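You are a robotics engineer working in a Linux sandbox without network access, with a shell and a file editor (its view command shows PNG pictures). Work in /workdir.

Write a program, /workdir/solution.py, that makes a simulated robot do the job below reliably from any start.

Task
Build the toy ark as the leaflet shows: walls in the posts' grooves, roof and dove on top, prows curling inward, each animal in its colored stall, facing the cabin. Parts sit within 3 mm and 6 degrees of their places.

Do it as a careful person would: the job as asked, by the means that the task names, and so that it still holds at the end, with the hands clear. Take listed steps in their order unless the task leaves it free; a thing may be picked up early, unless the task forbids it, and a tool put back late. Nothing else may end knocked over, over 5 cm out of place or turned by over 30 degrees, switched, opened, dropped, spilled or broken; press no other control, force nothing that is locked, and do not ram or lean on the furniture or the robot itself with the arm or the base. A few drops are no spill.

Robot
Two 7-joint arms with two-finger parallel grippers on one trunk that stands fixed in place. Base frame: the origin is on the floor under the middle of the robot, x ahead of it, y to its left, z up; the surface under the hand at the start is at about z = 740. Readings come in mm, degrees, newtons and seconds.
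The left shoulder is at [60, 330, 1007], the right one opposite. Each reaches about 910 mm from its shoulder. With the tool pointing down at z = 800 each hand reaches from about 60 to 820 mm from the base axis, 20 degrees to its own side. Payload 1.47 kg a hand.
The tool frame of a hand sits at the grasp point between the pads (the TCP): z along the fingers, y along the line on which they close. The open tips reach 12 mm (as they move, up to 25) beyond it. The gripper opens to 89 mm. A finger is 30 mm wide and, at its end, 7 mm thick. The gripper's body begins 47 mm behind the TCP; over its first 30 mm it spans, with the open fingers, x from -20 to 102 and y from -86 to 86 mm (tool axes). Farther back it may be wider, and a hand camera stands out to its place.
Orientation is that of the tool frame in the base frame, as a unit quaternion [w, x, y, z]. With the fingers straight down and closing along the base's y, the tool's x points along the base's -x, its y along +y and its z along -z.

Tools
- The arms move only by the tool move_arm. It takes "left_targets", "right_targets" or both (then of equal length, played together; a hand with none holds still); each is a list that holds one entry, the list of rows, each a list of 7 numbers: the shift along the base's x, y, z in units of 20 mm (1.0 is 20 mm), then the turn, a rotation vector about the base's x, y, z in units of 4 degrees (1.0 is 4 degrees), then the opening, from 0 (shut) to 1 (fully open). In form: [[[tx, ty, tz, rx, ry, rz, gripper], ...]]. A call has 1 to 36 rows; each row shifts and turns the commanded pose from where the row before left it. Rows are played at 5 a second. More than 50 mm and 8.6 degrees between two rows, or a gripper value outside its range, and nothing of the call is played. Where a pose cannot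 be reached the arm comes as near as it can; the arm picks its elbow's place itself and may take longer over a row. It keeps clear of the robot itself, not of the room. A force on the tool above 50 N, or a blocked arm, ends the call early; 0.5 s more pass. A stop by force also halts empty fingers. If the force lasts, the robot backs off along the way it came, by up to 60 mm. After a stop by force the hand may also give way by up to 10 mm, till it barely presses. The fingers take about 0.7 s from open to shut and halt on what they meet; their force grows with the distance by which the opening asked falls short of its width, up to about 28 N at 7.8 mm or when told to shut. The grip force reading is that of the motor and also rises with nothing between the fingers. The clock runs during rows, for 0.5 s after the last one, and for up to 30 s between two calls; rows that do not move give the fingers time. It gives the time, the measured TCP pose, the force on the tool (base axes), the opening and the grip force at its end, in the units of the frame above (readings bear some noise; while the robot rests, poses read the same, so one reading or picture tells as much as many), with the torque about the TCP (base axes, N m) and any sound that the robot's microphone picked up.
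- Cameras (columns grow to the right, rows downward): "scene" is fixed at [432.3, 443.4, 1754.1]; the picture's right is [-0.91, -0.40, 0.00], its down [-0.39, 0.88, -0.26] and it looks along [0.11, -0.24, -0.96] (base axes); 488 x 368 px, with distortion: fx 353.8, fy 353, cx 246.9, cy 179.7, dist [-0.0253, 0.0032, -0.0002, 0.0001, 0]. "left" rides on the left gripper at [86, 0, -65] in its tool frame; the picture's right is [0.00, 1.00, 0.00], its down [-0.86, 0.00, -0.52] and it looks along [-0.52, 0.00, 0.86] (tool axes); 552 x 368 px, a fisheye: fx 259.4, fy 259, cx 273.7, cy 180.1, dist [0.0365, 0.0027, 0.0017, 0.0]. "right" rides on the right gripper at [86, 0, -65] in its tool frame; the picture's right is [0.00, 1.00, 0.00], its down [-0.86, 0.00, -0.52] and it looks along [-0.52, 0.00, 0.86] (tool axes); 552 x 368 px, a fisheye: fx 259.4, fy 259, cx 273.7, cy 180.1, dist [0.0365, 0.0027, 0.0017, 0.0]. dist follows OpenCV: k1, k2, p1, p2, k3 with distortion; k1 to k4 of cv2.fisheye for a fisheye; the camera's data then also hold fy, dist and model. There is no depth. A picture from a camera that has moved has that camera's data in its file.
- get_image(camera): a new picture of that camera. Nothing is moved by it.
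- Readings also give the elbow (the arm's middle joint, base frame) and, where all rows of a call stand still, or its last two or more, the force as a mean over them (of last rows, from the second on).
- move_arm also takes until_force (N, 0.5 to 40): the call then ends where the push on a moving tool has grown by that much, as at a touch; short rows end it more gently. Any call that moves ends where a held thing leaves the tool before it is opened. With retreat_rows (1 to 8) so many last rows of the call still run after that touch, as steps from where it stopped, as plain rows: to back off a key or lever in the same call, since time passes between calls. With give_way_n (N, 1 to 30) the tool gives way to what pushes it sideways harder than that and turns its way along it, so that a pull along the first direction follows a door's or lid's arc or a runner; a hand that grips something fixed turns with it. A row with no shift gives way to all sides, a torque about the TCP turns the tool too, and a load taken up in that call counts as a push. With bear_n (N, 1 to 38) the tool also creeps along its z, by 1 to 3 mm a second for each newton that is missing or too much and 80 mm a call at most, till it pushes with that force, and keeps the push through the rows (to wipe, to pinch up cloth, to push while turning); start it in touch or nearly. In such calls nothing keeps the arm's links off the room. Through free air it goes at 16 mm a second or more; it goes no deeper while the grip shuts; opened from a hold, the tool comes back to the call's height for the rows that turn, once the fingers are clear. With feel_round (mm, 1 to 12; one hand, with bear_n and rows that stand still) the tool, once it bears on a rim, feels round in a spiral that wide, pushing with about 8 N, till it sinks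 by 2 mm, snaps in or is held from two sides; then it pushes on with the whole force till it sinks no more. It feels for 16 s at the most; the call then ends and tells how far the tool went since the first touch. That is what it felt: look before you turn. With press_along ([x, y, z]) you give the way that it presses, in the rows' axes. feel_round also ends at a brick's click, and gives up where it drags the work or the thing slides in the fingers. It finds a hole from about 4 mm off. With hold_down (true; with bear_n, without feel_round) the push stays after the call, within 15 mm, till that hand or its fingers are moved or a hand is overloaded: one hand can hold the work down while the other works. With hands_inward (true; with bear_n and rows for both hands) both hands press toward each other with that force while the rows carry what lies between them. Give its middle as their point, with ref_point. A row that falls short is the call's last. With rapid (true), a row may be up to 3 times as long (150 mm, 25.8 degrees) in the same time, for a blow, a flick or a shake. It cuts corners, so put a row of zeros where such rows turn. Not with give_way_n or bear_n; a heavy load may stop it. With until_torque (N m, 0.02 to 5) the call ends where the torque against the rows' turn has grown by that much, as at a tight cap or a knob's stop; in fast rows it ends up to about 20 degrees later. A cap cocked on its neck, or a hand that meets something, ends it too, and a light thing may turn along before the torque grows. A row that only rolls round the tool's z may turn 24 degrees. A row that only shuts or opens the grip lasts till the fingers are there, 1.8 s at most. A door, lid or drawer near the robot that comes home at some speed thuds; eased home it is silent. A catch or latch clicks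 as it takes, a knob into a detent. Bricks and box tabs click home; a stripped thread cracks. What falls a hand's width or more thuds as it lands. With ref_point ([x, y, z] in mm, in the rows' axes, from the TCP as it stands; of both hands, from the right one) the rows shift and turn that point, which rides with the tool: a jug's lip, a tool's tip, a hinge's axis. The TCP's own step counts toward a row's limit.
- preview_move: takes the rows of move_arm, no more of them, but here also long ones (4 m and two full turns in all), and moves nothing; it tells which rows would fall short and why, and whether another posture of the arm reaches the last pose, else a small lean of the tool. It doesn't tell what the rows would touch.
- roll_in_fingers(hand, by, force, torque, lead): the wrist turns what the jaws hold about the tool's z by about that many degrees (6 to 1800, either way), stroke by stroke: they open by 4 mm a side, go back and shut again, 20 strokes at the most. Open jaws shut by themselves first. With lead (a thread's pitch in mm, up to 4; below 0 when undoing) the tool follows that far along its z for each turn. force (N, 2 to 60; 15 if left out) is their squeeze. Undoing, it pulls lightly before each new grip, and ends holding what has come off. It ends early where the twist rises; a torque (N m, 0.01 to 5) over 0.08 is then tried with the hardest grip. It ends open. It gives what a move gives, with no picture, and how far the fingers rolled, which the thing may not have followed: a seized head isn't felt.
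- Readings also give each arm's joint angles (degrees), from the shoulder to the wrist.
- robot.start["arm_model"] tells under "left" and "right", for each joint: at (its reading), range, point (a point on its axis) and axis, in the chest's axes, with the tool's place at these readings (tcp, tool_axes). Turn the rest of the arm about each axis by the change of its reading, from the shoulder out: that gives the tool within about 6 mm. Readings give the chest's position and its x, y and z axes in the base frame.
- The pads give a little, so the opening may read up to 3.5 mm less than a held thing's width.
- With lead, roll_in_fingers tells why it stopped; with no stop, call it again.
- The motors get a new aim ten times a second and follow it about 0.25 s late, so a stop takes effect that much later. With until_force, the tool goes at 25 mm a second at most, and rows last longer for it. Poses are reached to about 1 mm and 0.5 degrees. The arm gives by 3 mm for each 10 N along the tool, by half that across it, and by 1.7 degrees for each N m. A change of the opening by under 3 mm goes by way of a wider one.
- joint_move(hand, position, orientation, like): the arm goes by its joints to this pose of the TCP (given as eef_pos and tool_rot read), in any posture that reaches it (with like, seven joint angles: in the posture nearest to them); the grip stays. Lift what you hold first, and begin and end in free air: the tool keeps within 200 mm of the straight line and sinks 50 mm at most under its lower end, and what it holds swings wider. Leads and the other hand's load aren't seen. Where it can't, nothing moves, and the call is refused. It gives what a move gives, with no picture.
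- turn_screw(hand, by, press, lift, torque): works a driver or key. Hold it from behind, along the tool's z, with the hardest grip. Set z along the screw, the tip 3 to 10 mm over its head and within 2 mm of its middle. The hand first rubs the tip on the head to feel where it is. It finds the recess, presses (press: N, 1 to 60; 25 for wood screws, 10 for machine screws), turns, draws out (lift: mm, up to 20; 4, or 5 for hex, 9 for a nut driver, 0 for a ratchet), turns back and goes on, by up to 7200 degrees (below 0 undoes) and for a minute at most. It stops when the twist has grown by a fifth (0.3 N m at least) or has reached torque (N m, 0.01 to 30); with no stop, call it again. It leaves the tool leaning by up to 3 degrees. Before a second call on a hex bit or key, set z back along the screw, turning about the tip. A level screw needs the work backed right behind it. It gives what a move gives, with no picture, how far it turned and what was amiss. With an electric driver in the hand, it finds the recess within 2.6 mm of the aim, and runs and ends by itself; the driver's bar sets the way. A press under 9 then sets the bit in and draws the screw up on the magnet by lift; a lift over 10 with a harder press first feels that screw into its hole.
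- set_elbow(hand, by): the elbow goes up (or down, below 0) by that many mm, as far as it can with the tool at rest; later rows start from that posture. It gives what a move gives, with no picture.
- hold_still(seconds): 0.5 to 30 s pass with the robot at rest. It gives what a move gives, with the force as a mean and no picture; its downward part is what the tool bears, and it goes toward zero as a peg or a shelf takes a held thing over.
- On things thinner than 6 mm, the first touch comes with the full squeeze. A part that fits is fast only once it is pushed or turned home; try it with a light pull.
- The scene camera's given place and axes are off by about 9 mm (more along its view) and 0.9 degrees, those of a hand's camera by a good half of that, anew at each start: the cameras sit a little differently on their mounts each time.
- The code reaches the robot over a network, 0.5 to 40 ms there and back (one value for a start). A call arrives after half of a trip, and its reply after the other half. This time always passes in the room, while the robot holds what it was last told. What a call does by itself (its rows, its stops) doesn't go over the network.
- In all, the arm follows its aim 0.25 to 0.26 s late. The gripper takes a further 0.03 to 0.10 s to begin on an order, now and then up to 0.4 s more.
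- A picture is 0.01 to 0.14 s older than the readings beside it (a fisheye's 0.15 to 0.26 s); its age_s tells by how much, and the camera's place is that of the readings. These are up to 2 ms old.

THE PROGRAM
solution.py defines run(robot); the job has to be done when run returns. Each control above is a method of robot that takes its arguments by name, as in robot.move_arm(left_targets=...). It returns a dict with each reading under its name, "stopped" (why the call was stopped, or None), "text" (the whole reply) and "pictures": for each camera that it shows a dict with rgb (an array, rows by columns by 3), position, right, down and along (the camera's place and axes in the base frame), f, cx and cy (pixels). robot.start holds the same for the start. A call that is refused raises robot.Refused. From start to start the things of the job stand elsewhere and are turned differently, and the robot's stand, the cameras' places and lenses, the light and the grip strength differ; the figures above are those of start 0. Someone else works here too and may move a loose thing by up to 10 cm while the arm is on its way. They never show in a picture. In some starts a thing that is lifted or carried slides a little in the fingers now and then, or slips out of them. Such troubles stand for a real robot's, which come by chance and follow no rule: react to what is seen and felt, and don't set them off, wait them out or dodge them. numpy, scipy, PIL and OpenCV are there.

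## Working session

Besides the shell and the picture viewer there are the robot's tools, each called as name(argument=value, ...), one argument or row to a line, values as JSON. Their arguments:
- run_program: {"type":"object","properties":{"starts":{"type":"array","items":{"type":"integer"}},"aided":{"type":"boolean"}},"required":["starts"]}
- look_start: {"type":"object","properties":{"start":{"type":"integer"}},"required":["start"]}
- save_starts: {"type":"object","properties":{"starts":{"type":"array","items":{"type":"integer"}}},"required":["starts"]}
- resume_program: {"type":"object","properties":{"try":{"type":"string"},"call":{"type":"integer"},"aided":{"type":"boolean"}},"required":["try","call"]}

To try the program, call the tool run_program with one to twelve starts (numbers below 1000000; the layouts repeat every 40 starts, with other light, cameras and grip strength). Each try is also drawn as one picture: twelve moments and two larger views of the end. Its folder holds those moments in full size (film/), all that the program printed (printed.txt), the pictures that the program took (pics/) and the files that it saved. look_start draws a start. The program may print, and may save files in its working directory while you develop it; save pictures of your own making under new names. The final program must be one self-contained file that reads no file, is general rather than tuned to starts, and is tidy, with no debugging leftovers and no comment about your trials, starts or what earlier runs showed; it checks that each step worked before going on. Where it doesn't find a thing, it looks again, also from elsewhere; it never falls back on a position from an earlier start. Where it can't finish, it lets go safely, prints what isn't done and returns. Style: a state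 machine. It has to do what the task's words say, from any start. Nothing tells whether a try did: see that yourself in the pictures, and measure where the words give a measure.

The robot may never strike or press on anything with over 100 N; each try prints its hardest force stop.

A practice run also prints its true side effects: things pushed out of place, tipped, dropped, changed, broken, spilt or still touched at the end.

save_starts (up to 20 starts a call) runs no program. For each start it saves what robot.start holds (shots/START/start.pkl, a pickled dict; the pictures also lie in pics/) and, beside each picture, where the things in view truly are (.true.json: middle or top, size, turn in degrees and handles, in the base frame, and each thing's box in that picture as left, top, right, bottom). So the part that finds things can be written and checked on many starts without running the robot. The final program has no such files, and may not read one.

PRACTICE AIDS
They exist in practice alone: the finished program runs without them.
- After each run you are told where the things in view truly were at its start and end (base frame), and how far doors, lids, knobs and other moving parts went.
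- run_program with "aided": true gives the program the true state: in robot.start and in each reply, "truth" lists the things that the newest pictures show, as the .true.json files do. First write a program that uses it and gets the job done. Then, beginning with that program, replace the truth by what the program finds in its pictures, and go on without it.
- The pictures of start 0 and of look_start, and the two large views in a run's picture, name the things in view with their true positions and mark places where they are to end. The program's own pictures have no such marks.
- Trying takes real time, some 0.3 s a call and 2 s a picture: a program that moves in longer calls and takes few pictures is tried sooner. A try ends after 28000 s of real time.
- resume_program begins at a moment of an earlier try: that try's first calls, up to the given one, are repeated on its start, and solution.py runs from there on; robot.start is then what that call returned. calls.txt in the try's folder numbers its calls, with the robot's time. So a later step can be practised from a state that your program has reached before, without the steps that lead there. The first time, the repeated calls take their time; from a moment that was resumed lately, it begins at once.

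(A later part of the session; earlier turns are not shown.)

```bash
cd /workdir; cat src/e_arm.py src/f_plan.py
```

```text
# ------------------------------------------------------------------ the arms

CRUISE = 1000.0
LONGEST_STRETCH = 640.0


def down(yaw, lean=0.0, towards=0.0):
    """Fingers down with the camera at yaw + 180 degrees, then leant so that they point towards a heading."""
    return turn(carry(turn(Z, towards), -Y), lean) @ turn(Z, yaw) @ turn(Y, 180)


class Setback(Exception):
    """A step did not go as planned; the text says what was seen or felt."""


class Arm:
    def __init__(self, robot, side):
        self.robot, self.side, self.sign = robot, side, 1 if side == "left" else -1
        model, chest = robot.start["arm_model"][side], np.array(robot.start["chest position"])
        self.home, self.ranges = np.array(model["at"]), np.array(model["range"])
        self.points, self.axes = model["point"] + chest, unit(np.array(model["axis"]))
        self.home_tool = shift(model["tcp"] + chest)
        self.home_tool[:3, :3] = Rotation.from_matrix(np.transpose(model["tool_axes"])).as_matrix()
        self.shoulder = self.points[1]
        self.parking = shift(330, 520 * self.sign, 1080) @ down(180)
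        self.camera = Camera()
        self.note(robot.start)
        self.aim, self.opening = self.tool, self.width

    def note(self, reply):
        self.tool = shift(reply[self.side + "_eef_pos"])
        self.tool[:3, :3] = Rotation.from_quat(np.roll(reply[self.side + "_tool_rot"], -1)).as_matrix()
        self.width = reply[self.side + "_gripper_width"]
        self.force = np.array(reply[self.side + "_force"])
        self.stopped = reply.get("stopped")

    def chain(self, joints):
        """For rows of joint angles: the tool's poses, and each joint's point and axis."""
        poses, points, axes = np.tile(np.eye(4), (len(joints), 1, 1)), [], []
        for point, axis, angles in zip(self.points, self.axes, (joints - self.home).T):
            points.append(poses[:, :3, :3] @ point + poses[:, :3, 3])
            axes.append(poses[:, :3, :3] @ axis)
            poses[:, :3, :3] = poses[:, :3, :3] @ Rotation.from_rotvec(np.outer(angles, axis), True).as_matrix()
            poses[:, :3, 3] = points[-1] - poses[:, :3, :3] @ point
        return poses @ self.home_tool, np.stack(points, 1), np.stack(axes, 1)

    def posture(self, poses, swivel):
        """Elbow-up joint angles for the poses, and whether the arm can take each with ease."""
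        poses = np.array(poses).reshape(-1, 4, 4)
        joints = np.tile([0.0, 20, swivel, 90, 0, 70, 0], (len(poses), 1))
        joints[:, 0] = self.axes[0, 2] * heading((poses[:, :3, 3] - 247 * poses[:, :3, 2] - self.shoulder).T)
        free = [0, 1, 3, 4, 5, 6]
        for step in range(14):
            tools, points, axes = self.chain(joints)
            swing = Rotation.from_matrix(poses[:, :3, :3] @ tools[:, :3, :3].transpose(0, 2, 1)).as_rotvec()
            if not step:
                joints[:, 6] = np.sign((swing * axes[:, 6]).sum(1)) * np.degrees(length(swing))
                continue
            error = np.c_[(poses[:, :3, 3] - tools[:, :3, 3]) / 300, swing]
            rates = np.concatenate([np.cross(axes, tools[:, None, :3, 3] - points) / 300, axes], 2)[:, free]
            change = np.linalg.solve(rates @ rates.transpose(0, 2, 1) + 3e-4 * np.eye(6), rates @ error[..., None])[..., 0]
            joints[:, free] += np.degrees(change) / np.maximum(1, np.abs(change).max(1) / 0.4)[:, None]
        joints[:, 6] = (joints[:, 6] + 180) % 360 - 180
        legal = ((joints > self.ranges[:, 0] + 8) & (joints < self.ranges[:, 1] - 8)).all(1)
        legal &= (joints[:, 5] > 10) & (np.abs(joints[:, 4]) < 125) & (length(error) < 0.003)
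        return joints, legal & (length(points[:, 4] - self.shoulder) < LONGEST_STRETCH + 5)

    def spare(self, poses):
        """A quick estimate of the reach, in mm, that is left at each pose."""
        wrist = poses[:, :3, 3] - 247 * poses[:, :3, 2] - self.shoulder
        return LONGEST_STRETCH - np.hypot(dot(wrist, poses[:, :3, 2]), length(np.cross(wrist, poses[:, :3, 2])) - 76)

    def reaches(self, poses):
        """Joint angles for the first pose from which all are reached with ease, the elbow swung if need be."""
        for swivel in np.array([0, 30, -30, 60]) * self.sign:
            joints, legal = self.posture(poses, swivel)
            if legal.all() and np.ptp(joints, axis=0).max() < 60:
                return joints[0].tolist()
        return None

    def rows(self, goal, step=40.0):
        """Rows that take the commanded pose straight to the goal."""
        way, swing = goal[:3, 3] - self.aim[:3, 3], twist(self.aim, goal)
        count = int(max(1, np.ceil(length(way) / step), np.ceil(length(swing) / 8)))
        return [np.r_[way / 20 / count, swing / 4 / count, self.opening / FULL_OPENING].tolist()] * count

    def play(self, rows, **options):
        self.note(self.robot.move_arm(**{self.side + "_targets": [rows]}, **options))

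    def glide(self, goal, step=40.0, touch=None):
        """Go straight to the goal; with touch, stop at a push of that many newtons and say so."""
        start, rows = self.aim, self.rows(goal, step)
        self.aim = goal
        for first in range(0, len(rows), 36):
            self.play(rows[first:first + 36], **({"until_force": touch} if touch else {}))
            if self.stopped:
                way = unit(goal[:3, 3] - start[:3, 3])
                self.aim = shift(way * (way @ (self.tool - goal)[:3, 3])) @ goal
                if not touch:
                    self.aim = self.tool
                    raise Setback(f"the {self.side} arm was {self.stopped}")
                return True
        return False

    def jump(self, goal):
        joints, _ = self.posture(goal)
        orientation = np.roll(Rotation.from_matrix(goal[:3, :3]).as_quat(), 1)
        self.note(self.robot.joint_move(hand=self.side, position=goal[:3, 3].tolist(),
                                        orientation=orientation.tolist(), like=joints[0].tolist()))
        self.aim = self.tool if self.stopped else goal
        if self.stopped:
            raise Setback(f"the {self.side} arm was {self.stopped}")

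    def within_reach(self, pose):
        """The pose, drawn in towards the shoulder if it has to be."""
        inwards = unit((self.shoulder - pose[:3, 3]) * [1, 1, 0])
        poses = [shift(inwards * distance) @ pose for distance in range(0, 200, 8)]
        return poses[np.argmax(self.spare(np.array(poses)) > 0)]

    def aloft(self, pose):
        return self.within_reach(shift(0, 0, max(0, CRUISE - pose[2, 3])) @ pose)

    def travel(self, goal):
        """Rise to cruising height, cross over and come down to the goal."""
        if self.aim[2, 3] < CRUISE - 5:
            self.glide(self.aloft(self.aim))
        self.jump(self.aloft(goal))
        if goal[2, 3] < CRUISE:
            self.glide(goal)

    def park(self):
        if length(self.aim[:3, 3] - self.parking[:3, 3]) > 5:
            self.travel(self.parking)

    def grip(self, opening):
        self.opening = float(np.clip(opening, 0, FULL_OPENING))
        self.play(self.rows(self.aim))

    def look(self):
        self.note(self.robot.hold_still(seconds=0.5))
        picture = self.robot.get_image(camera=self.side)["pictures"][self.side]
        return View(picture, self.tool, self.width, self.camera)

# ------------------------------------------------------------------ plans

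LEANS = (0, 12, -12, 24, -24, 36, -36, 45, -45)
GAP = 4.0
DETOUR = 5.0
HANDY_DEPTH, HANDY_REACH = 705.0, 762.0


class Grasp(NamedTuple):
    """The tool's pose in a thing's frame, the width between the pads, the opening on the way in, and its flaws."""
    tool: np.ndarray
    width: float
    opening: int
    cost: float = 0.0
    square: bool = True


class Move(NamedTuple):
    """An arm takes a thing to a place by a grasp or, with a pull, hooks it and draws it that way."""
    cost: float
    thing: Thing
    arm: Arm
    grasp: Grasp
    place: Place = None
    pull: np.ndarray = None


def pinch(model, pad, square):
    """The grasp that results when pads, 10 mm from their ends at this frame, close on the model."""
    points = carry(inverse(pad), model.cloud)
    between = points[(np.abs(points[:, 0]) < 15) & (np.abs(points[:, 2] + 6) < 16)]
    if len(between) < 12:
        return None
    low, high = between[:, 1].min(), between[:, 1].max()
    opening = round(high - low + (2 if square else 4) * GAP)
    patches = [between[np.abs(between[:, 1] - face) < (0.6 if square else 2), ::2] for face in (low, high)]
    centres = np.array([patch.mean(0) for patch in patches])
    size = min(2 * np.abs(np.linalg.det(np.cov(patch.T, bias=True))) ** 0.25 for patch in patches)
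    lever = length(carry(pad, np.insert(centres.mean(0), 1, 0)) - model.mass_centre)
    cost = (22 / (size + 10)) ** 5 + length(centres[0] - centres[1]) / 8 + (lever + abs(centres[0, 0])) / 30
    tool = pad @ shift(0, (low + high) / 2, 10 - fingertip(high - low))
    if opening > FULL_OPENING or hand_solid(opening).distance(carry(inverse(tool), model.cloud), 3).min() < 2.5:
        return None
    return Grasp(tool, high - low, opening, cost if square else 4 + cost / 10, square)


@lru_cache(None)
def grasps(name, up, square):
    """Ways to pinch a part that rests with this direction up: square on its flat sides, or any other way."""
    model, found = MODELS[name], []
    axis = min((Y, X, Z), key=lambda direction: abs(direction @ up) // 0.4)
    up = unit(up - axis * (axis @ up))
    level = shift(model.mass_centre)
    level[:3, :3] = np.c_[np.cross(axis, up), axis, up]
    for skew, lean in itertools.product(range(0, 180, 30), LEANS):
        frame = level @ turn(Z, skew)
        if square != (np.abs(frame[0 if name == "post" else 1:2, 1]).max() > 0.99):
            continue
        points, tried = carry(inverse(frame), model.cloud), []
        corner = np.abs(turn(Y, lean)[2, :3]) @ (15, 0, 10)
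        for along in np.ptp(points[:, 0]) * np.array([0, 0.15, -0.15, 0.3, -0.3]):
            top = points[np.abs(points[:, 0] - along) < 15, 2].max()
            tried += [pinch(model, frame @ shift(along, 0, lowest + corner) @ turn(Y, lean) @ down(0), square)
                      for lowest in np.unique(np.maximum(top - np.array([13, 20, 28, 38]), points[:, 2].min() + 3))]
        tried = sorted(filter(None, tried), key=lambda grasp: grasp.cost)[:10 if square else 5]
        found += [grasp._replace(tool=grasp.tool @ turn(Z, flip)) for grasp in tried for flip in (0, 180)
                  if grasp.cost < 6]
    return found


class Planner:
    """Chooses moves for the scene as it stands."""

    def __init__(self, scene, arms):
        self.scene, self.arms, self.rated = scene, arms, {}

    def cloud(self, thing, middle):
        """Points of all other things near the middle."""
        points = np.vstack([carry(other.pose, other.model.cloud) for other in self.scene.known(thing)])
        return points[length((points - middle)[:, :2]) < 220]

    def clearance(self, tool, opening, cloud):
        hand = hand_solid(opening)
        lowest = carry(tool, hand.corners)[:, 2].min()
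        points = carry(inverse(tool), cloud[cloud[:, 2] > lowest - 8])
        return min(hand.distance(points, 8).min(initial=8), lowest - self.scene.table + 1)

    def rate(self, part, place, choices):
        """What it costs each arm (rows) to hold the part at the place by each grasp (columns)."""
        key = (place.pose.tobytes(), id(choices))
        if key not in self.rated:
            tools = place.pose @ np.array([grasp.tool for grasp in choices]).reshape(-1, 4, 4)
            lean = np.degrees(np.arccos(-tools[:, 2, 2].clip(-1, 1)))
            spare = np.array([np.minimum(arm.spare(tools), arm.spare(shift(0, 0, place.rise) @ tools))
                              for arm in self.arms])
            costs = np.where((spare > 0) & (lean < 49) & (np.abs(tools[:, 2, 1]) < 0.45),
                             (lean / 30) ** 2 + (np.maximum(30 - spare, 0) / 30) ** 2, np.inf)
            if not place.cost:
                cloud = self.cloud(part, place.pose[:3, 3])
                for index in np.flatnonzero(np.isfinite(costs).any(0)):
                    room = self.clearance(tools[index], choices[index].opening, cloud)
                    costs[:, index] += ((8 - room) / 4) ** 2 if room > 1.5 else np.inf
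            self.rated[key] = costs
        return self.rated[key]

    def options(self, part, start, end, square):
        choices = grasps(part.name, tuple(start.pose[2, :3].round(1) + 0.0), square)
        flaws = np.array([grasp.cost + (0 if square or not end.anchor else DETOUR) for grasp in choices])
        return choices, self.rate(part, start, choices) + self.rate(part, end, choices) + flaws + end.cost

    def leg(self, part, start, end, square):
        """The cheapest move from one place to another that the arm's joints and the room allow, if any."""
        choices, costs = self.options(part, start, end, square)
        for row, column in zip(*np.unravel_index(np.argsort(costs, None)[:40], costs.shape)):
            arm, grasp = self.arms[row], choices[column]
            if np.isinf(costs[row, column]):
                break
            if all(self.fits(arm, part, place, grasp) for place in (start, end)):
                return Move(costs[row, column], part, arm, grasp, end)
        return None

    def fits(self, arm, thing, place, grasp):
        tool = place.pose @ grasp.tool
        return (self.clearance(tool, grasp.opening, self.cloud(thing, tool[:3, 3])) > 1.5 and
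                arm.reaches([shift(0, 0, place.rise) @ tool, tool]))

    def stops(self, part, reserved):
        """Places where the part can wait: free slots, and roomy spots on the table."""
        scene, model = self.scene, part.model
        stops = [Place(inverse(stand.pose) @ pose, stand, SLOT_DEPTH, 1.0) for stand, pose in scene.slots(part.name)
                 if not scene.clashes(Thing(part.name, pose), part)]
        if part.name not in WALLS:
            tippy = 4.0 if part.name in ("prow", "dove") else 0.1
            for spot, room in scene.free_spots(part, length(model.bounds[1, :2]) + 12, reserved):
                stops += [Place(flat(*spot, scene.table, yaw), cost=tippy + (max(45 - room, 0) / 25) ** 2)
                          for yaw in range(0, 360, 30)]
        return stops

    def relay(self, part, seats, reserved=()):
        """The first of two moves by way of a stop; with no seats, the move that merely sets the part aside."""
        start, stops = Place(part.pose), self.stops(part, reserved)
        for square in (True, False):
            rated = []
            for stop in stops:
                onward = [(self.options(part, stop, seat, True)[1].min(initial=np.inf), seat) for seat in seats]
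                cost, seat = min(onward, key=lambda pair: pair[0], default=(0, None))
                rated.append((cost + self.options(part, start, stop, square)[1].min(initial=np.inf), stop, seat))
            moves = []
            for _, stop, seat in sorted(rated, key=lambda entry: entry[0])[:30]:
                first = self.leg(part, start, stop, square)
                second = first and (self.leg(part, stop, seat, True) if seat else first._replace(cost=0))
                if second:
                    moves.append(first._replace(cost=first.cost + second.cost))
                    if len(moves) == 3:
                        break
            if moves:
                return cheapest(moves)
        return None

    def bring(self, parts, seats):
        """The best move that takes one of the parts to one of the seats, or on its way there."""
        move = cheapest(self.leg(part, Place(part.pose), seat, True) for part in parts for seat in seats)
        if move and move.cost < 2 * DETOUR:
            return move
        relay = cheapest(self.relay(part, seats) for part in parts)
        return cheapest([move, relay and relay._replace(cost=relay.cost + DETOUR)])

    def clear(self, things, reserved=()):
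        """A move that sets one of the things aside."""
        return next(filter(None, (self.relay(thing, [], reserved) for thing in things)), None)

    def nearest_arm(self, point):
        return min(self.arms, key=lambda arm: length(arm.shoulder - point))

    def draw(self, thing, hooks, pull, goal):
        """Pull a thing by one of the hooks; if loose parts are in its way to the goal, set one aside first."""
        scene, arm, moves = self.scene, self.nearest_arm((thing.pose @ hooks[0].tool)[:3, 3]), []
        for hook in hooks:
            tools = [shift(step) @ thing.pose @ hook.tool for step in (0 * Z, pull, HOVER * Z)]
            if arm.reaches(tools):
                cloud = self.cloud(thing, tools[0][:3, 3])
                room = min(self.clearance(tool, hook.opening, cloud) for tool in tools[:2])
                moves.append(Move(hook.cost + (DETOUR if room < 2 else 0), thing, arm, hook, pull=pull))
        move = cheapest(moves)
        if move:
            swept = [Thing(thing.name, pose) for pose in (shift(pull / 2) @ thing.pose, goal)]
            near = [part for part in scene.loose(thing) if min(separation(part, other) for other in swept) < 8]
            if move.cost >= DETOUR:
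                near += scene.neighbours(thing, (thing.pose @ move.grasp.tool)[:3, 3])[:1]
            return self.clear(near, swept) or (move if move.cost < DETOUR else None)
        return None

    def draw_hull(self):
        """If some seats are hard to reach, draw the hull's farther end in with a fingertip in an outer stall."""
        hull, shoulder = self.scene.hull, self.nearest_arm(self.scene.rack.middle).shoulder
        facing = turn(Z, 0 if hull.pose[0, 1] > 0 else 180)
        axis = (hull.pose @ facing)[:3, 0]
        end, slant = np.copysign(STALLS["lion"][0], axis[0]), abs(axis[0]) * STALLS["lion"][0]
        end_walls = carry(hull.pose, [(55, 0, 0), (-55, 0, 0)])
        excess = max(hull.pose[0, 3] + slant - HANDY_DEPTH, length((end_walls - shoulder)[:, :2]).max() - HANDY_REACH)
        if excess < 0:
            return None
        way = np.clip(max(excess + slant, 1.7 * slant), 15, 40)
        stall = facing @ shift(end, -STALL_ROW, DECK - STALL_DEPTH + 2)
        hooks = [Grasp(stall @ down(0, lean, 90) @ shift(0, -21, 1 - fingertip(35)) @ turn(Z, flip), 0, 35, lean / 15)
                 for lean in (14, 24, 34) for flip in (0, 180)]
        goal = shift(-0.4 * way * X) @ hull.pose @ turn(Z, np.copysign(way / 4.3, end))
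        return self.draw(hull, hooks, -(way + 4) * X, goal)

    def draw_roof(self, roof):
        """Hook the shut fingers behind the nearer end of the ridge, to turn it and draw it in."""
        along, across = (self.nearest_arm(roof.middle).shoulder - roof.middle) @ roof.pose[:3, :2]
        facing = flat(0, 0, 0, 0 if across < 0 else 180)
        ridge = facing @ shift(-40 * np.sign(along * across), 22, 38)
        hooks = [Grasp(ridge @ down(-90, lean, 90) @ shift(15.5, 0, -fingertip(0)), 0, 0, lean / 15)
                 for lean in (15, 30, 42)]
        pull = -52 * (roof.pose @ facing)[:3, 1]
        return self.draw(roof, hooks, pull, shift(pull / 2) @ roof.pose)

    def next_move(self, job):
        """What to do next for the job: make the hull and the parts easy to reach, then bring a part to its seat."""
        scene, hull = self.scene, self.scene.hull
        parts = [part for part in scene.loose() if part.name == job.name]
        behind = [part for part in scene.loose() if part.name not in (*WALLS, "roof") and
                  part.middle[0] > hull.middle[0] and abs(part.middle[1] - hull.middle[1]) < 260]
        begun = any(part.seat for part in scene.parts)
        return ((None if begun else self.draw_hull()) or self.clear(behind) or self.bring(parts, scene.seats(job)) or
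                (self.draw_roof(*parts) if job.name == "roof" else self.draw_hull()) or
                self.clear(other for part in parts for other in scene.neighbours(part, part.middle)))


def cheapest(moves):
    return min(filter(None, moves), key=lambda move: move.cost, default=None)
```

```bash
cd /workdir; cat dev/h.py; cat dev/dry.py; cat /tmp/t8.py; cat solution.py | head -120
```

```text
import sys,pickle,time,json,glob,os
import numpy as np
np.set_printoptions(precision=2, suppress=True, linewidth=170)
for f in sorted(glob.glob('/workdir/src/*.py')): exec(compile(open(f).read(),f,'exec'))
class Cam(Camera):
    def __init__(s,c=None): s.mount=NOMINAL_MOUNT@nudge(np.array(c if c is not None else [0.]*6))
CAL={35:{'left':[-4.22,-1.88,-0.59,-0.05,0.17,0.68],'right':[-3.77,-6.02,-3.12,-0.25,0.21,0.01]},26:{'left':[1.56,-0.22,-12.15,0.21,0.44,0.06],'right':[2.02,0.88,14.48,-0.25,-0.23,-0.17]}}
def TT(p,R):
    T=shift(p); T[:3,:3]=R; return T
def loadviews(run,cams=None):
    V=[]
    for side in('left','right'):
        fn=f'/workdir/runs/{run}/{side}.pkl'
        if not os.path.exists(fn): continue
        cam=cams[side] if cams else Cam()
        for e in pickle.load(open(fn,'rb')):
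            v=View(e['pic'],TT(e['p'],e['R']),e['w'],cam); v.tag=e['tag']; v.side=side; v.e=e; V.append(v)
    return V
def save(fn,rgb): cv2.imwrite(fn,np.ascontiguousarray(rgb[...,::-1]))
def hcat(ims):
    h=max(i.shape[0] for i in ims); return np.hstack([np.pad(i,((0,h-i.shape[0]),(0,3),(0,0))) for i in ims])
def tile(ims,cols):
    rows=[hcat(ims[i:i+cols]) for i in range(0,len(ims),cols)]; w=max(r.shape[1] for r in rows)
    return np.vstack([np.pad(r,((0,3),(0,w-r.shape[1]),(0,0))) for r in rows])
def overlay(v,things,s=2,crop=None,size=None,gam=.8,others=None):
    x0,y0,x1,y1=0,0,*v.size
    if crop is not None:
        uv=v.project(carry(crop.pose,crop.model.cloud)); c=(uv.min(0)+uv.max(0))/2; r=(uv.max(0)-uv.min(0)).max()/2+8
        x0,y0=np.maximum(c-r,0).astype(int); x1,y1=np.minimum(c+r,v.size).astype(int)
        if x1-x0<5 or y1-y0<5: return np.zeros((10,10,3),'u1')
        s=size/(2*r)
    im=cv2.resize((255*(v.rgb[y0:y1,x0:x1]/255.)**gam).astype('u1'),None,fx=s,fy=s,interpolation=cv2.INTER_CUBIC)
    for t in things:
        if t.pose is None: continue
        P=carry(t.pose,t.model.edges[:,0]); ok=v.shows(P,[x for x in (others or things) if x.pose is not None],.6)
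        for u in (v.project(P[ok])+.5-[x0,y0])*s-.5: cv2.circle(im,tuple((u*16).astype(int)),10 if s<3 else 18,(255,0,255),-1,cv2.LINE_AA,4)
    return im
def mountvec(c):
    D=inverse(NOMINAL_MOUNT)@c.mount; return np.r_[D[:3,3],Rotation.from_matrix(D[:3,:3]).as_rotvec(degrees=True)]
NAMES={'ark hull':'hull','grooved post':'post','ark roof':'roof','curled prow':'prow'}
def truth_thing(t):
    n=NAMES.get(t['name'],t['name'].replace('wooden ',''))
    if n not in MODELS: return None
    th=Thing(n); m=th.model.middle
    th.pose=flat(*t['centre'],t['yaw'])@shift(-m)
    if t['tilt']<3: th.pose[2,3]=t['foot_top_z'][0]
    th.tilt=t['tilt']; return th
def truth_of(start): return [x for x in map(truth_thing,json.load(open(f'/workdir/shots/{start%40}/pics/000_scene.true.json'))['things']) if x]
def desc(t):
    T=t.pose; return f"{t.name} {T[:3,3]} yaw {heading(T[:3,0]):.1f} up {T[:3,2]}"
def runcams(st):
    c,H=pickle.load(open('/workdir/dev/cal.pkl','rb'))[st]; return {k:Cam(v) for k,v in c.items()},H
def rays_of(v,uv):
    m=(np.asarray(uv,float)-v.centre)/v.focal; d=length(m)+1e-9; t=d.copy()
    for _ in range(8): t=d/np.polyval(v.lens,t*t)
    return np.c_[m*(np.sin(t)/d)[:,None],np.cos(t)]@v.pose[:3,:3].T
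RUNS={35:['006_start35','010_start35'],26:['006_start26','010_start26'],**{s:[f'012_start{s}'] for s in (0,1,3,7,11,22,30,32)}}

def learn(V):
    P=np.array([(x,y,740.) for x in range(470,800,6) for y in range(-330,330,6)])
    for c in {id(v.camera):v.camera for v in V}.values():
        c.learn_colours(np.vstack([v.colours(v.project(P[v.shows(P,[])&(length(P-v.eye)<450)])[None])[0] for v in V if v.camera is c and v.tag in('survey','hull')]))
COLS=np.array([(150,220,150),(220,180,120),(120,60,30),(250,240,200),(255,0,0),(255,140,0),(230,230,0),(120,120,170),(255,255,255),(0,130,0),(0,80,255)])
def labels(v):
    E=v.camera.evidence[:,v.codes].astype('f4'); return (COLS[E.argmax(0)]*E.max(0).clip(0,1)[...,None]).astype('u1')

def fit_shape(build,p0,cases,spread,pspread,spans=(6,4,3,2,1.5,1.5,1.5),noise=.4):
    """cases: list of (thing, views, others); build(p)->Model"""
    p=np.array(p0,float); n=len(p); drift=np.zeros(n+6*len(cases)); sp=np.r_[spread,np.tile(pspread,len(cases))]
    for span in spans:
        M=build(p); D=[]
        for k in range(n):
            for eps in (1e-3,-1e-3,1e-4):
                q=p.copy(); q[k]+=eps; M2=build(q)
                if M2.edges.shape==M.edges.shape: break
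            D.append((M2.edges[:,0]-M.edges[:,0])/eps if M2.edges.shape==M.edges.shape else 0*M.edges[:,0])
        D=np.array(D); J=[];O=[];tot=0
        for c,(t,views,others) in enumerate(cases):
            t.model=M
            for v in views:
                m,idx,cnt=match_edges(v,t,others,span); tot+=cnt
                j=np.zeros((len(m),len(drift)))
                j[:,:n]=np.einsum('kij,ij->ik',D[:,idx]@t.pose[:3,:3].T,m[:,3:6])*m[:,7:]
                j[:,n+6*c:n+6*c+6]=levers(m,shift(t.pose[:3,3])); J.append(j); O.append(m[:,6]*m[:,7])
        J=np.vstack(J);O=np.concatenate(O)
        step=solve(J,O,sp,drift,noise*span); I=np.eye(len(sp)); drift+=step; p+=step[:n]
        for c,(t,_,_) in enumerate(cases):
            f=shift(t.pose[:3,3]); t.pose=f@nudge(step[n+6*c:n+6*c+6])@inverse(f)@t.pose
    M=build(p)
    for t,_,_ in cases: t.model=M
    return p,np.sqrt(np.diag(np.linalg.inv(I)))[:n],(np.abs(O-J@step)<.7).sum()/tot
def rectify(v,o,a,b,ra,rb,res=.2,step=10,gam=.8):
    A,B=np.meshgrid(np.arange(ra[0],ra[1],res),np.arange(rb[1],rb[0],-res))
    im=v.colours(v.project(np.asarray(o,float)+A[...,None]*a+B[...,None]*b)).clip(0,255); im=(255*(im/255.)**gam).astype('u1')
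    for x in range(int(np.ceil(ra[0]/step))*step,int(ra[1]),step):
        c=int((x-ra[0])/res); im[::4,c]=(0,255,255); cv2.putText(im,str(x),(c+1,10),0,.33,(255,0,255),1)
    for y in range(int(np.ceil(rb[0]/step))*step,int(rb[1]),step):
        c=min(int((rb[1]-y)/res),len(im)-1); im[c,::4]=(0,255,255); cv2.putText(im,str(y),(1,c-1),0,.33,(255,0,255),1)
    return im
class FakeRobot:
    def __init__(s,st): s.start=pickle.load(open(f'/workdir/shots/{st%40}/start.pkl','rb'))
def load_scene(st):
    th,c=pickle.load(open(f'/workdir/dev/scene{st}.pkl','rb')); cams={k:Cam(v) for k,v in c.items()}
    V=sum([loadviews(r,cams) for r in RUNS[st]],[]); learn(V); S=Scene()
    for n,p in th: [t for t in S.missing() if t.name==n][0].pose=p
    S.rack.model=MODELS['rack']; S.table=S.hull.pose[2,3]
    if os.path.exists(f'/workdir/dev/top{st}.pkl'): S.tabletop=pickle.load(open(f'/workdir/dev/top{st}.pkl','rb'))
    return S,V
exec(open('/workdir/dev/h.py').read())
if os.environ.get('HH'): HANDY_HULL=float(os.environ['HH'])
def fake_scene(st):
    if os.path.exists(f'/workdir/dev/scene{st}.pkl') and st not in(26,35):
        S,V=load_scene(st); S.map_table(V)
        if not S.missing(): return S
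    S=Scene(); rng=np.random.default_rng(st)
    for t in truth_of(st):
        x=[x for x in S.missing() if x.name==t.name][0]; x.pose=t.pose
    door=[x for x in S.parts if x.name=='door wall'][0]; pr=[x for x in S.parts if x.name=='prow']
    S.rack.pose=shift(door.pose[0,3],door.pose[1,3]+19,740); S.rack.model=MODELS['rack']
    S.holder.pose=shift((pr[0].pose[:2,3]+pr[1].pose[:2,3])/2,740)
    far=max([t.middle[0] for t in S.loose() if abs(t.middle[1]-S.hull.middle[1])<230]+[0])
    S.leaflet.pose=shift(max(S.hull.pose[0,3]+130,far+30),S.hull.pose[1,3],740)
    c=Layer.cells(); front=S.rack.pose[0,3]-265
    S.bare=np.minimum.reduce([c[:,0]-front,S.rack.pose[1,3]+100-c[:,1],c[:,1]-S.holder.pose[1,3]+70]).clip(0).reshape(Layer.SHAPE)
    for x in S.missing():
        while True:
            T=Thing(x.name,flat(rng.uniform(front+20,front+220),rng.uniform(S.holder.pose[1,3]-80,S.rack.pose[1,3]+40),740,rng.uniform(0,360)))
            if all(separation(T,o)>22 and length((T.middle-o.middle)[:2])>45 for o in S.known()) and (S.known()[0].model.distance(carry(inverse(S.hull.pose),T.middle[None]))>20) and all(o.model.distance(carry(inverse(o.pose),[T.pose[:3,3]+[0,0,12]]))[0]>20 for o in S.known()): break
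        x.pose=T.pose
    return S
def topview(S,fn):
    im=np.dstack([(S.bare*3).clip(0,60)]*3).astype('u1'); im=cv2.resize(im,None,fx=5,fy=5,interpolation=0)
    for t in S.known():
        for p in carry(t.pose,t.model.cloud): cv2.circle(im,tuple((p[:2]-Layer.CORNER).astype(int)[::-1].tolist()),1,COLS[t.model.paint].tolist())
    save(fn,im[::-1,::-1])
def why(S,arms,job):
    P=Planner(S,arms); print('WHY',job.name,desc(S.hull)); topview(S,'/workdir/view/a.png')
    for part in [p for p in S.loose() if p.name==job.name]:
        for seat in S.seats(job):
            st=Place(part.pose); sq=len(P.options(part,st,seat,True)[0])>0; G,c=P.options(part,st,seat,sq); a=P.rate(part,st,G); b=P.rate(part,seat,G)
            print(desc(part),'pick',np.isfinite(a).sum(1),a.min(1),'seat',np.isfinite(b).sum(1),b.min(1),'both',np.isfinite(c).sum(1),c.min(1))
            for r,k in list(zip(*np.unravel_index(np.argsort(c,None)[:4],c.shape))):
                if np.isfinite(c[r,k]):
                    for pl in (st,seat):
                        t=pl.pose@G[k].tool; J,ok=arms[r].posture([t,shift(0,0,pl.rise)@t],0); print('    ',r,c[r,k].round(1),t[:3,3],t[:3,2],J.round(0).tolist(),ok)
def dry(st,verbose=False):
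    S=fake_scene(st)
    for p in S.parts: p.play=IN_SLOT if p.name in WALLS+('prow',) else ON_LEVEL
    arms=[Arm(FakeRobot(st),s) for s in('left','right')]; out=[]; t=time.process_time(); x0=S.hull.pose[0,3]; n=0
    for job in JOBS:
        for k in range(12):
            if any(p.name in job.needs for p in S.loose()): out.append(f'SKIP:{job.name}'); break
            m=Planner(S,arms).next_move(job)
            if os.environ.get('WHY') and (m is None or k==4 and job.name!="post"): why(S,arms,job); return
            if m is None: out.append(f'FAIL:{job.name}'); break
            T=m.thing; lean=lambda P:round(np.degrees(np.arccos(-(P@m.grasp.tool)[2,2].clip(-1,1))))
            if m.pull is not None:
                hook=(T.pose@m.grasp.tool@[0,0,25,1])[:3]-T.middle; tq=np.cross(hook,m.pull)[2]; c2=(120 if T.name=='hull' else 45)**2; e=tq/length(m.pull)
                f=(1-6/length(m.pull))/(1+e*e/c2); new=moved(T.pose,T.middle,[(*m.pull[:2]*f,np.degrees(tq*f/c2))])[0]
                out.append(f'draw-{T.name[0]}{m.arm.side[0]}{lean(T.pose)}'); T.pose=new; continue
            txt=f'{T.name[:3]}{m.arm.side[0].upper()}{lean(T.pose)}/{lean(m.place.pose)}({m.cost:.0f})'+('' if m.grasp.square else 'ROUGH')
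            T.pose=m.place.pose; n+=1
            if not m.place.cost:
                T.seat=job
                if verbose or m.cost>6: out.append(txt)
                break
            out.append('>'+txt+('@slot' if m.place.anchor else ''))
        else: out.append(f'LOOP:{job.name}')
    print(st,f'hull {x0:.0f}>{S.hull.pose[0,3]:.0f},{S.hull.pose[1,3]:.0f} n={n} {time.process_time()-t:.0f}s',' '.join(out),flush=True)
if __name__=='__main__':
    for st in map(int,sys.argv[1:]): dry(st,len(sys.argv)<4)
exec(open('/workdir/dev/h.py').read())
out={}
for st in map(int,sys.argv[1:]):
    cams={'left':Cam(),'right':Cam()}; V=sum([loadviews(r,cams) for r in RUNS[st]],[]); t=time.process_time(); learn(V); S=Scene(); tt=[]
    def tick(): tt.append(time.process_time()-t)
    far=[v for v in V if v.tag=='survey'] or V
    S.search([S.hull],far,DECK,least=.6); tick()
    if S.hull.pose is None: print(st,'no hull'); continue
    calibrate(S.hull,far,[],(10,7,4)); sh=calibrate(S.hull,V,[],(10,8,6,4,2.5,1.5,1.5)); S.table=S.hull.pose[2,3]; tick()
    S.search_fixtures(V); tick()
    S.search_parts(V); tick()
    msg=[]
    for T in truth_of(st):
        c=[x for x in S.known() if x.name==T.name]
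        if not c: continue
        x=min(c,key=lambda x:length(x.middle-T.middle)); e=length((x.middle-T.middle)[:2]); a=(heading(x.pose[:3,0])-heading(T.pose[:3,0])+180)%360-180
        if T.name in WALLS+('roof',): a=(a+90)%180-90
        if e>1.3 or abs(a)>2: msg.append(f'{T.name} {e:.1f} {a:.0f}')
    print(st,'%.2f'%sh,np.round(tt,0),'missing',[x.name for x in S.missing()],msg,'\n  ',' '.join(f'{x.name[:3]}{x.merit:.2f}' for x in S.known()),flush=True)
    pickle.dump(([(x.name,x.pose) for x in S.known()],{k:mountvec(c) for k,c in cams.items()}),open(f'/workdir/dev/scene{st}.pkl','wb'))
    pickle.dump(S.tabletop,open(f'/workdir/dev/top{st}.pkl','wb'))
save('/workdir/view/a.png',tile([overlay(V[i],S.known(),1.6) for i in (0,2,10,15)],2))
import numpy as np, cv2, os, sys, time, pickle
from scipy.spatial.transform import Rotation as Rot
np.set_printoptions(precision=2, suppress=True, linewidth=160)
CAM_P=np.array([86.,0,-65]); 
CAM_R=np.array([[0,1,0],[-0.8558,0,-0.5174],[-0.5174,0,0.8558]]).T
def q2R(q): return Rot.from_quat([q[1],q[2],q[3],q[0]]).as_matrix()
def down(yaw):
    return Rot.from_euler('z',yaw,degrees=True).as_matrix()@np.diag([-1.,1,-1])
class Arm:
    def __init__(s,robot,side):
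        s.r=robot; s.side=side; s.g=1.0; s.take(robot.start); s.cp=s.p.copy(); s.cR=s.R.copy()
    def take(s,o):
        s.o=o; s.p=np.array(o[s.side+'_eef_pos'],float); s.R=q2R(o[s.side+'_tool_rot'])
    def rows(s,p,R,g=None,step=40,rstep=8):
        g=s.g if g is None else g
        d=np.array(p,float)-s.cp; w=Rot.from_matrix(R@s.cR.T).as_rotvec(degrees=True)
        n=int(max(1,np.ceil(np.linalg.norm(d)/step),np.ceil(np.linalg.norm(w)/rstep)))
        return [[*map(float,d/n/20),*map(float,w/n/4),float(g)] for _ in range(n)]
    def go(s,p,R,g=None,step=40,rstep=8,**kw):
        rows=s.rows(p,R,g,step,rstep)
        if g is not None: s.g=g
        for i in range(0,len(rows),36):
            o=s.r.move_arm(**{s.side+'_targets':[rows[i:i+36]]},**kw)
        s.cp=np.array(p,float); s.cR=R; s.take(o)
        0 and print(s.side,'go',np.array(p),'err',s.p-s.cp,Rot.from_matrix(s.R@R.T).as_rotvec(degrees=True),o['stopped'],'t',o['clock'],o[s.side+'_joint angles'])
        return o
    def cam_to(s,c,target,up):
        z=np.array(target,float)-c; z/=np.linalg.norm(z)
        x=np.cross(z,up); x/=np.linalg.norm(x); y=np.cross(z,x)
        R=np.column_stack([x,y,z])@CAM_R.T
        return s.go(np.array(c,float)-R@CAM_P,R)
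    def pic(s):
        return s.r.get_image(camera=s.side)
def rotm(a,t):
    K=np.array([[0,-a[2],a[1]],[a[2],0,-a[0]],[-a[1],a[0],0]])
    return np.eye(3)+np.sin(t)*K+(1-np.cos(t))*K@K
class Kin:
    def __init__(s,start,side):
        m=start['arm_model'][side]; c=np.array(start['chest position'])
        s.q0=np.array(m['at']); s.P=np.array(m['point'])+c; s.A=np.array(m['axis']); s.A/=np.linalg.norm(s.A,axis=1)[:,None]
        s.tcp=np.array(m['tcp'])+c; s.R0=np.array(m['tool_axes']).T; s.lim=np.array(m['range'])
    def fk(s,q):
        R=np.eye(3); t=np.zeros(3); P=[];A=[]
        for i in range(7):
            P.append(R@s.P[i]+t); A.append(R@s.A[i])
            r=rotm(s.A[i],np.radians(q[i]-s.q0[i])); t=t+R@(s.P[i]-r@s.P[i]); R=R@r
        return R@s.tcp+t,R@s.R0,np.array(P),np.array(A)
    def ik(s,p,R,q,w=np.ones(7),it=100):
        q=np.array(q,float)
        for _ in range(it):
            x,Rx,P,A=s.fk(q)
            e=np.r_[(p-x)/300,Rot.from_matrix(R@Rx.T).as_rotvec()]
            if np.linalg.norm(e)<1e-5: break
            J=np.vstack([np.cross(A,x-P).T/300,A.T])*w
            d=w*(J.T@np.linalg.solve(J@J.T+1e-4*np.eye(6),e)); d*=min(1,0.3/np.abs(d).max())
            q=np.clip(q+np.degrees(d),s.lim[:,0],s.lim[:,1])
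        return q,np.linalg.norm(e)*300
def R2q(R):
    q=Rot.from_matrix(R).as_quat(); return [float(q[3]),float(q[0]),float(q[1]),float(q[2])]
def tilted(yaw,az,tilt):
    a=np.radians(az); ax=np.array([np.sin(a),-np.cos(a),0])
    return rotm(ax,np.radians(tilt))@down(yaw)
class Arm2(Arm):
    def __init__(s,robot,side):
        super().__init__(robot,side); s.k=Kin(robot.start,side); s.sg=1 if side=='left' else -1; s.log=[]
    def solve(s,p,R):
        best=None
        az=np.degrees(np.arctan2(p[1]-330*s.sg,p[0]-60))
        for q7 in (-120,0,120):
            q,e=s.k.ik(np.array(p,float),R,[-s.sg*az,20,0,90,0,70,q7],w=np.array([1,1,0.2,1,1,1,1]))
            c=e*100+abs(q[6])/100+abs(q[4])/50
            if best is None or c<best[0]: best=(c,q,e)
        return best[1],best[2]
    def jump(s,p,R):
        q,e=s.solve(p,R)
        if e>0.5: print('no ik',p,e); return None
        try: o=s.r.joint_move(hand=s.side,position=list(map(float,p)),orientation=R2q(R),like=list(map(float,q)))
        except s.r.Refused as x: print('refused',x); return None
        s.take(o); s.cp=np.array(p,float); s.cR=R
        0 and print(s.side,'jump',s.cp,'err',s.p-s.cp,o['stopped'],o['clock'],q,o[s.side+'_joint angles'])
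        return o
    def snap(s,tag):
        o=s.r.hold_still(seconds=0.5); p0=s.p; s.take(o)
        pic=s.r.get_image(camera=s.side)['pictures'][s.side]
        0 and print('  snap',tag,'settle',s.p-p0,'cam in tool',s.R.T@(pic['position']-s.p),s.R.T@pic['along'])
        s.log.append(dict(tag=tag,p=s.p,R=s.R,pic=pic,w=o[s.side+'_gripper_width'],q=o[s.side+'_joint angles']))
        pickle.dump(s.log,open(s.side+'.pkl','wb'))
def Rz(a): return Rot.from_euler('z',a,degrees=True).as_matrix()
TILT=20
def run(robot):
    A={s:Arm2(robot,s) for s in ('left','right')}; L,R=A['left'],A['right']
    f=open('log.txt','w',buffering=1)
    def log(*a): print(*a,file=f)
    def park(a): a.jump([330,a.sg*520,1080],down(180))
    def still(a,g,n=1,**k):
        o=robot.move_arm(**{a.side+'_targets':[[[0,0,0,0,0,0,g]]*n]},**k); a.g=g; a.take(o); return o
    def truth(n): return [(t['centre'],t['yaw'],t['tilt']) for t in robot.get_image(camera='scene')['truth'] if n in t['name']]
    park(R)
    H=np.array([683.82,37.59,793.66]); hy=84.41
    a=L
    TT=rotm(np.array([0,1.,0]),np.radians(TILT)); Rg=down(65.2+90)@TT; p=np.array([464.17,281.94,740+86+0.])
    a.jump(p+[0,0,70],Rg); still(a,.4); a.go(p,Rg,step=15); still(a,0); log('w',a.o['left_gripper_width'],a.p-p,Rot.from_matrix(a.R@Rg.T).as_rotvec(degrees=True))
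    # in-hand: foot in tool frame
    foot=a.R.T@(np.array([464.17,281.94,740])-a.p); foot[1]=0; up=a.R.T@[0,0,1.]; up[1]=0
    a.snap('held'); a.go(p+[0,0,140],Rg)
    S=H+Rz(hy)@[55,36,0]; Rs=down(hy+90)
    Rs=Rs@rotm(np.array([0,1.,0]),np.arctan2(up[0],-up[2])); log('up',Rs@up,Rs[:,2])
    top=S-Rs@foot
    a.jump(top+[0,0,70],Rs); a.go(top+[0,0,12],Rs,step=20); a.snap('over')
    def err(): return a.p+a.R@foot-S
    def st(tag,o): log(tag,err(),'rot',Rot.from_matrix(a.R@Rs.T).as_rotvec(degrees=True),'F',o['left_force'],'t',o['clock'],(o['stopped'] or '')[:16])
    rng=np.random.default_rng(0)
    def wiggle(r,F,n=8):
        t=np.arange(n+1)*2*np.pi/n+rng.uniform(0,6); pts=np.vstack([[0,0],np.c_[np.cos(t),np.sin(t)]*r,[0,0]]); d=np.diff(pts,axis=0)
        o=robot.move_arm(left_targets=[[[x/20,y/20,0,0,0,0,0] for x,y in d.tolist()]],bear_n=F,press_along=[0,0,-1]); a.take(o); return o
    for n in range(14):
        F=(2,3.5)[n%2]; ang=rng.uniform(0,6.28); off=np.array([np.cos(ang),np.sin(ang)])*(0,0,.7,.7,1.2,1.8,2.4)[n//2]
        log('---',F,off); O=np.array([*off,0.])
        def step(z,gain,**k):
            w=Rot.from_matrix(Rs@a.R.T).as_rotvec()*gain; dR=Rot.from_rotvec(w).as_matrix()
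```

View /workdir/start0/pics/000_scene.png

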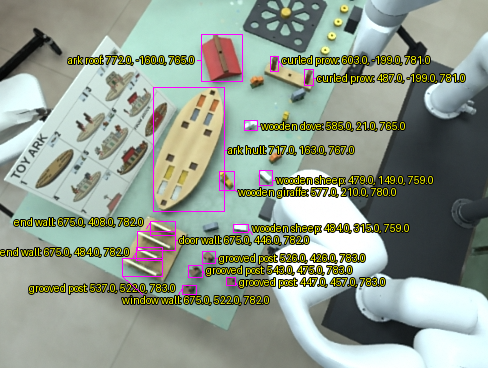

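```bash
cd /workdir; sed -n 120,200p solution.py; ls view | head -80; ls runs; cat runs/017*/log.txt | head -60
```

```text
            w=Rot.from_matrix(Rs@a.R.T).as_rotvec()*gain; dR=Rot.from_rotvec(w).as_matrix()
            d=(O-err())*[gain,gain,1]+[0,0,z]-(dR-np.eye(3))@a.R@foot
            return a.go(a.cp+d,dR@a.cR,**k)
        for z,g in ((9,1),(5,.5)): o=step(z,g)
        o=a.go(a.cp+[0,0,-9],a.cR,step=1.5,until_force=2.5); st('touch',o)
        for r in (.8,1.3,1.8,2.4,3):
            if err()[2]<-2.5: break
            st('wig %.1f'%r,wiggle(r,F))
        for k in range(3):
            if not -13<err()[2]<-2.5: break
            st('home',wiggle(.6,5,6))
        if err()[2]<-8: S=S+err()*[1,1,0]
        a.snap('in')
        o=a.go(a.cp+[0,0,16-err()[2]],a.cR,step=5); st('out',o)
a.png
b.png
c.png
td.png
002_start1
004_start0
005_start0
005_start1
005_start2
006_start26
006_start35
007_start26
008_start26
009_start26
009_start35
010_start17
010_start26
010_start35
011_start17
012_start0
012_start1
012_start11
012_start22
012_start3
012_start30
012_start32
012_start7
013_start35
014_start26
015_start26
016_start26
017_start26
018_start26
w 19.9 [ 0.23 -0.14  0.4 ] [-0.06 -0.06 -0.05]
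up [ 0. -0.  1.] [-0.34  0.03 -0.94]
--- 2 [-0. -0.]
touch [-9.69 10.13  0.84] rot [ 0.16 -0.21 -0.72] F [-0.6, 0.2, 0.4] t 20.4 
wig 0.8 [-10.09  10.63   0.64] rot [ 0.16 -0.21 -0.72] F [-0.1, 0.1, 2.7] t 23.0 
wig 1.3 [-9.77 10.17  0.64] rot [ 0.05 -0.09 -0.7 ] F [0.3, -0.6, 2.2] t 25.5 
wig 1.8 [-9.29 10.23  0.64] rot [ 0.16 -0.21 -0.72] F [0.5, 0.7, 1.3] t 28.0 
wig 2.4 [-10.19   8.68   0.34] rot [-0.21 -0.08 -0.89] F [-0.4, -1.0, 2.6] t 30.6 
wig 3.0 [-10.67   9.66   0.24] rot [ 0.04  0.04 -0.82] F [-0.4, -0.7, 2.2] t 33.1 
out [-10.94  10.86  14.54] rot [-0.09 -0.31 -0.8 ] F [0.4, -1.0, -0.5] t 35.6 
--- 3.5 [-0. -0.]
touch [-12.11  10.17   2.54] rot [-0.08 -0.2  -0.8 ] F [-0.6, -0.1, -0.5] t 39.0 
wig 0.8 [-11.54   9.06   0.34] rot [-0.09 -0.31 -0.8 ] F [-0.8, -0.3, 2.9] t 41.5 
wig 1.3 [-11.34   9.96   0.34] rot [-0.09 -0.31 -0.8 ] F [0.0, -1.0, 4.4] t 44.0 
wig 1.8 [-12.01   9.97   0.34] rot [-0.08 -0.2  -0.8 ] F [0.0, -0.2, 3.5] t 46.6 
wig 2.4 [-13.08   9.19   0.24] rot [-0.07  0.04 -0.8 ] F [-1.7, -0.9, 3.3] t 49.1 
wig 3.0 [-11.5    9.84   0.24] rot [ 0.03 -0.21 -0.82] F [0.6, 0.0, 0.8] t 51.6 
out [-11.74   9.66  16.04] rot [-0.09 -0.31 -0.8 ] F [-0.4, -0.9, -0.5] t 54.2 
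--- 2 [ 0. -0.]
touch [-11.44   9.98   5.14] rot [-0.01 -0.32 -0.35] F [0.2, 0.4, -1.3] t 57.5 
wig 0.8 [-11.32   8.67   0.04] rot [-0.21 -0.19 -0.19] F [-0.1, -1.1, 2.9] t 60.0 
wig 1.3 [-11.71   8.88   0.04] rot [-0.01 -0.2  -0.35] F [-0.6, 0.2, 0.8] t 62.5 
wig 1.8 [-10.83   9.85   0.44] rot [ 0.1  -0.32 -0.37] F [0.0, 0.6, 0.6] t 65.1 
wig 2.4 [-11.91   8.84   0.34] rot [-0.1  -0.2  -0.21] F [-0.9, -0.1, 0.8] t 67.6 
wig 3.0 [-13.28   9.49   0.24] rot [ 0.   -0.09 -0.35] F [-1.2, -1.1, 2.9] t 70.1 
out [-12.44   8.88  14.84] rot [-0.01 -0.32 -0.35] F [-0.8, 0.9, 0.2] t 72.5 
--- 3.5 [-0.  0.]
touch [-11.34   7.38   3.74] rot [-0.01 -0.32 -0.35] F [0.2, -0.4, 0.1] t 75.8 
wig 0.8 [-11.54   6.53   0.14] rot [-0.1  -0.31 -0.22] F [-0.2, 0.8, 2.9] t 78.3 
wig 1.3 [-11.24   7.13   0.24] rot [-0.1  -0.31 -0.22] F [-0.3, -0.7, 3.3] t 81.0 
wig 1.8 [-11.14   6.93   0.24] rot [-0.1  -0.31 -0.22] F [-0.3, 0.3, 2.6] t 83.5 
wig 2.4 [-12.79   7.22   0.34] rot [-0.11 -0.09 -0.33] F [-1.5, 0.1, 2.7] t 86.1 
wig 3.0 [-13.48   6.79   0.14] rot [ 0.   -0.09 -0.35] F [-2.1, -0.1, 5.7] t 88.6 
out [-10.78   7.2   14.34] rot [-0.13 -0.42 -0.33] F [-0.5, -0.5, -0.9] t 91.0 
--- 2 [-0.52 -0.46]
touch [-8.45  4.73  0.35] rot [-0.37 -0.77 -0.29] F [-0.3, 0.2, 0.5] t 95.0 stopped in row 6
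wig 0.8 [-8.65  5.03  0.35] rot [-0.37 -0.77 -0.29] F [0.1, -0.2, 2.3] t 97.5 
wig 1.3 [-8.33  4.17  0.35] rot [-0.48 -0.65 -0.27] F [0.6, -0.2, 0.0] t 100.1 
wig 1.8 [-8.62  3.64  0.34] rot [-0.37 -0.66 -0.29] F [0.0, 0.2, 0.9] t 102.6 
wig 2.4 [-9.92  3.42  0.24] rot [-0.38 -0.53 -0.4 ] F [-1.0, -1.0, 3.1] t 105.1 
wig 3.0 [-9.23  3.67  0.25] rot [-0.48 -0.65 -0.27] F [-0.5, -0.3, 1.5] t 107.7 
out [-10.25   5.13  15.35] rot [-0.37 -0.77 -0.29] F [-0.9, 0.4, -0.9] t 110.2 
--- 3.5 [-0.27 -0.65]
touch [-8.65  4.03  4.15] rot [-0.37 -0.77 -0.29] F [0.1, 1.3, 0.3] t 113.4 
wig 0.8 [-9.08  4.12  0.35] rot [-0.38 -0.88 -0.29] F [0.4, -0.9, 2.8] t 115.9 
wig 1.3 [-9.24  4.67  0.34] rot [-0.15 -0.78 -0.33] F [-0.3, 0.2, 2.3] t 118.4 
wig 1.8 [-9.8   5.55  0.34] rot [-0.03 -0.68 -0.34] F [0.0, -0.1, 3.3] t 121.0 
wig 2.4 [-9.69  6.65  0.34] rot [ 0.1  -0.68 -0.25] F [-0.9, 0.1, 4.1] t 123.5 
wig 3.0 [-9.11  7.51  0.55] rot [ 0.21 -0.8  -0.27] F [-0.6, 1.4, 2.8] t 126.0 
out [-9.82  4.77 14.24] rot [-0.35 -0.66 -0.17] F [-0.3, -0.3, 0.4] t 128.8 
--- 2 [-0.7   0.06]
touch [-11.21   4.31   3.04] rot [-0.25 -0.66 -0.31] F [0.5, 0.0, -0.6] t 132.0 
wig 0.8 [-10.61   4.68   0.24] rot [-0.14 -0.67 -0.33] F [0.2, -0.3, 2.3] t 134.5 
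wig 1.3 [-10.62   4.08   0.34] rot [-0.34 -0.53 -0.18] F [0.1, -0.2, 1.4] t 137.0 
wig 1.8 [-11.     5.52   0.34] rot [-0.11 -0.54 -0.22] F [0.3, 1.4, 2.2] t 139.5 
wig 2.4 [-12.25   4.06   0.34] rot [-0.22 -0.31 -0.2 ] F [-0.9, -0.5, 3.6] t 142.1 
wig 3.0 [-10.3    5.02   0.14] rot [-0.11 -0.54 -0.22] F [0.0, 0.2, 1.2] t 144.7 
out [-10.72   4.17  15.04] rot [-0.35 -0.66 -0.17] F [0.4, 0.1, 0.8] t 147.1 
--- 3.5 [-0.58 -0.39]
touch [-9.88  4.36  3.84] rot [-0.22 -0.42 -0.2 ] F [0.1, -0.7, 0.3] t 150.2 
```

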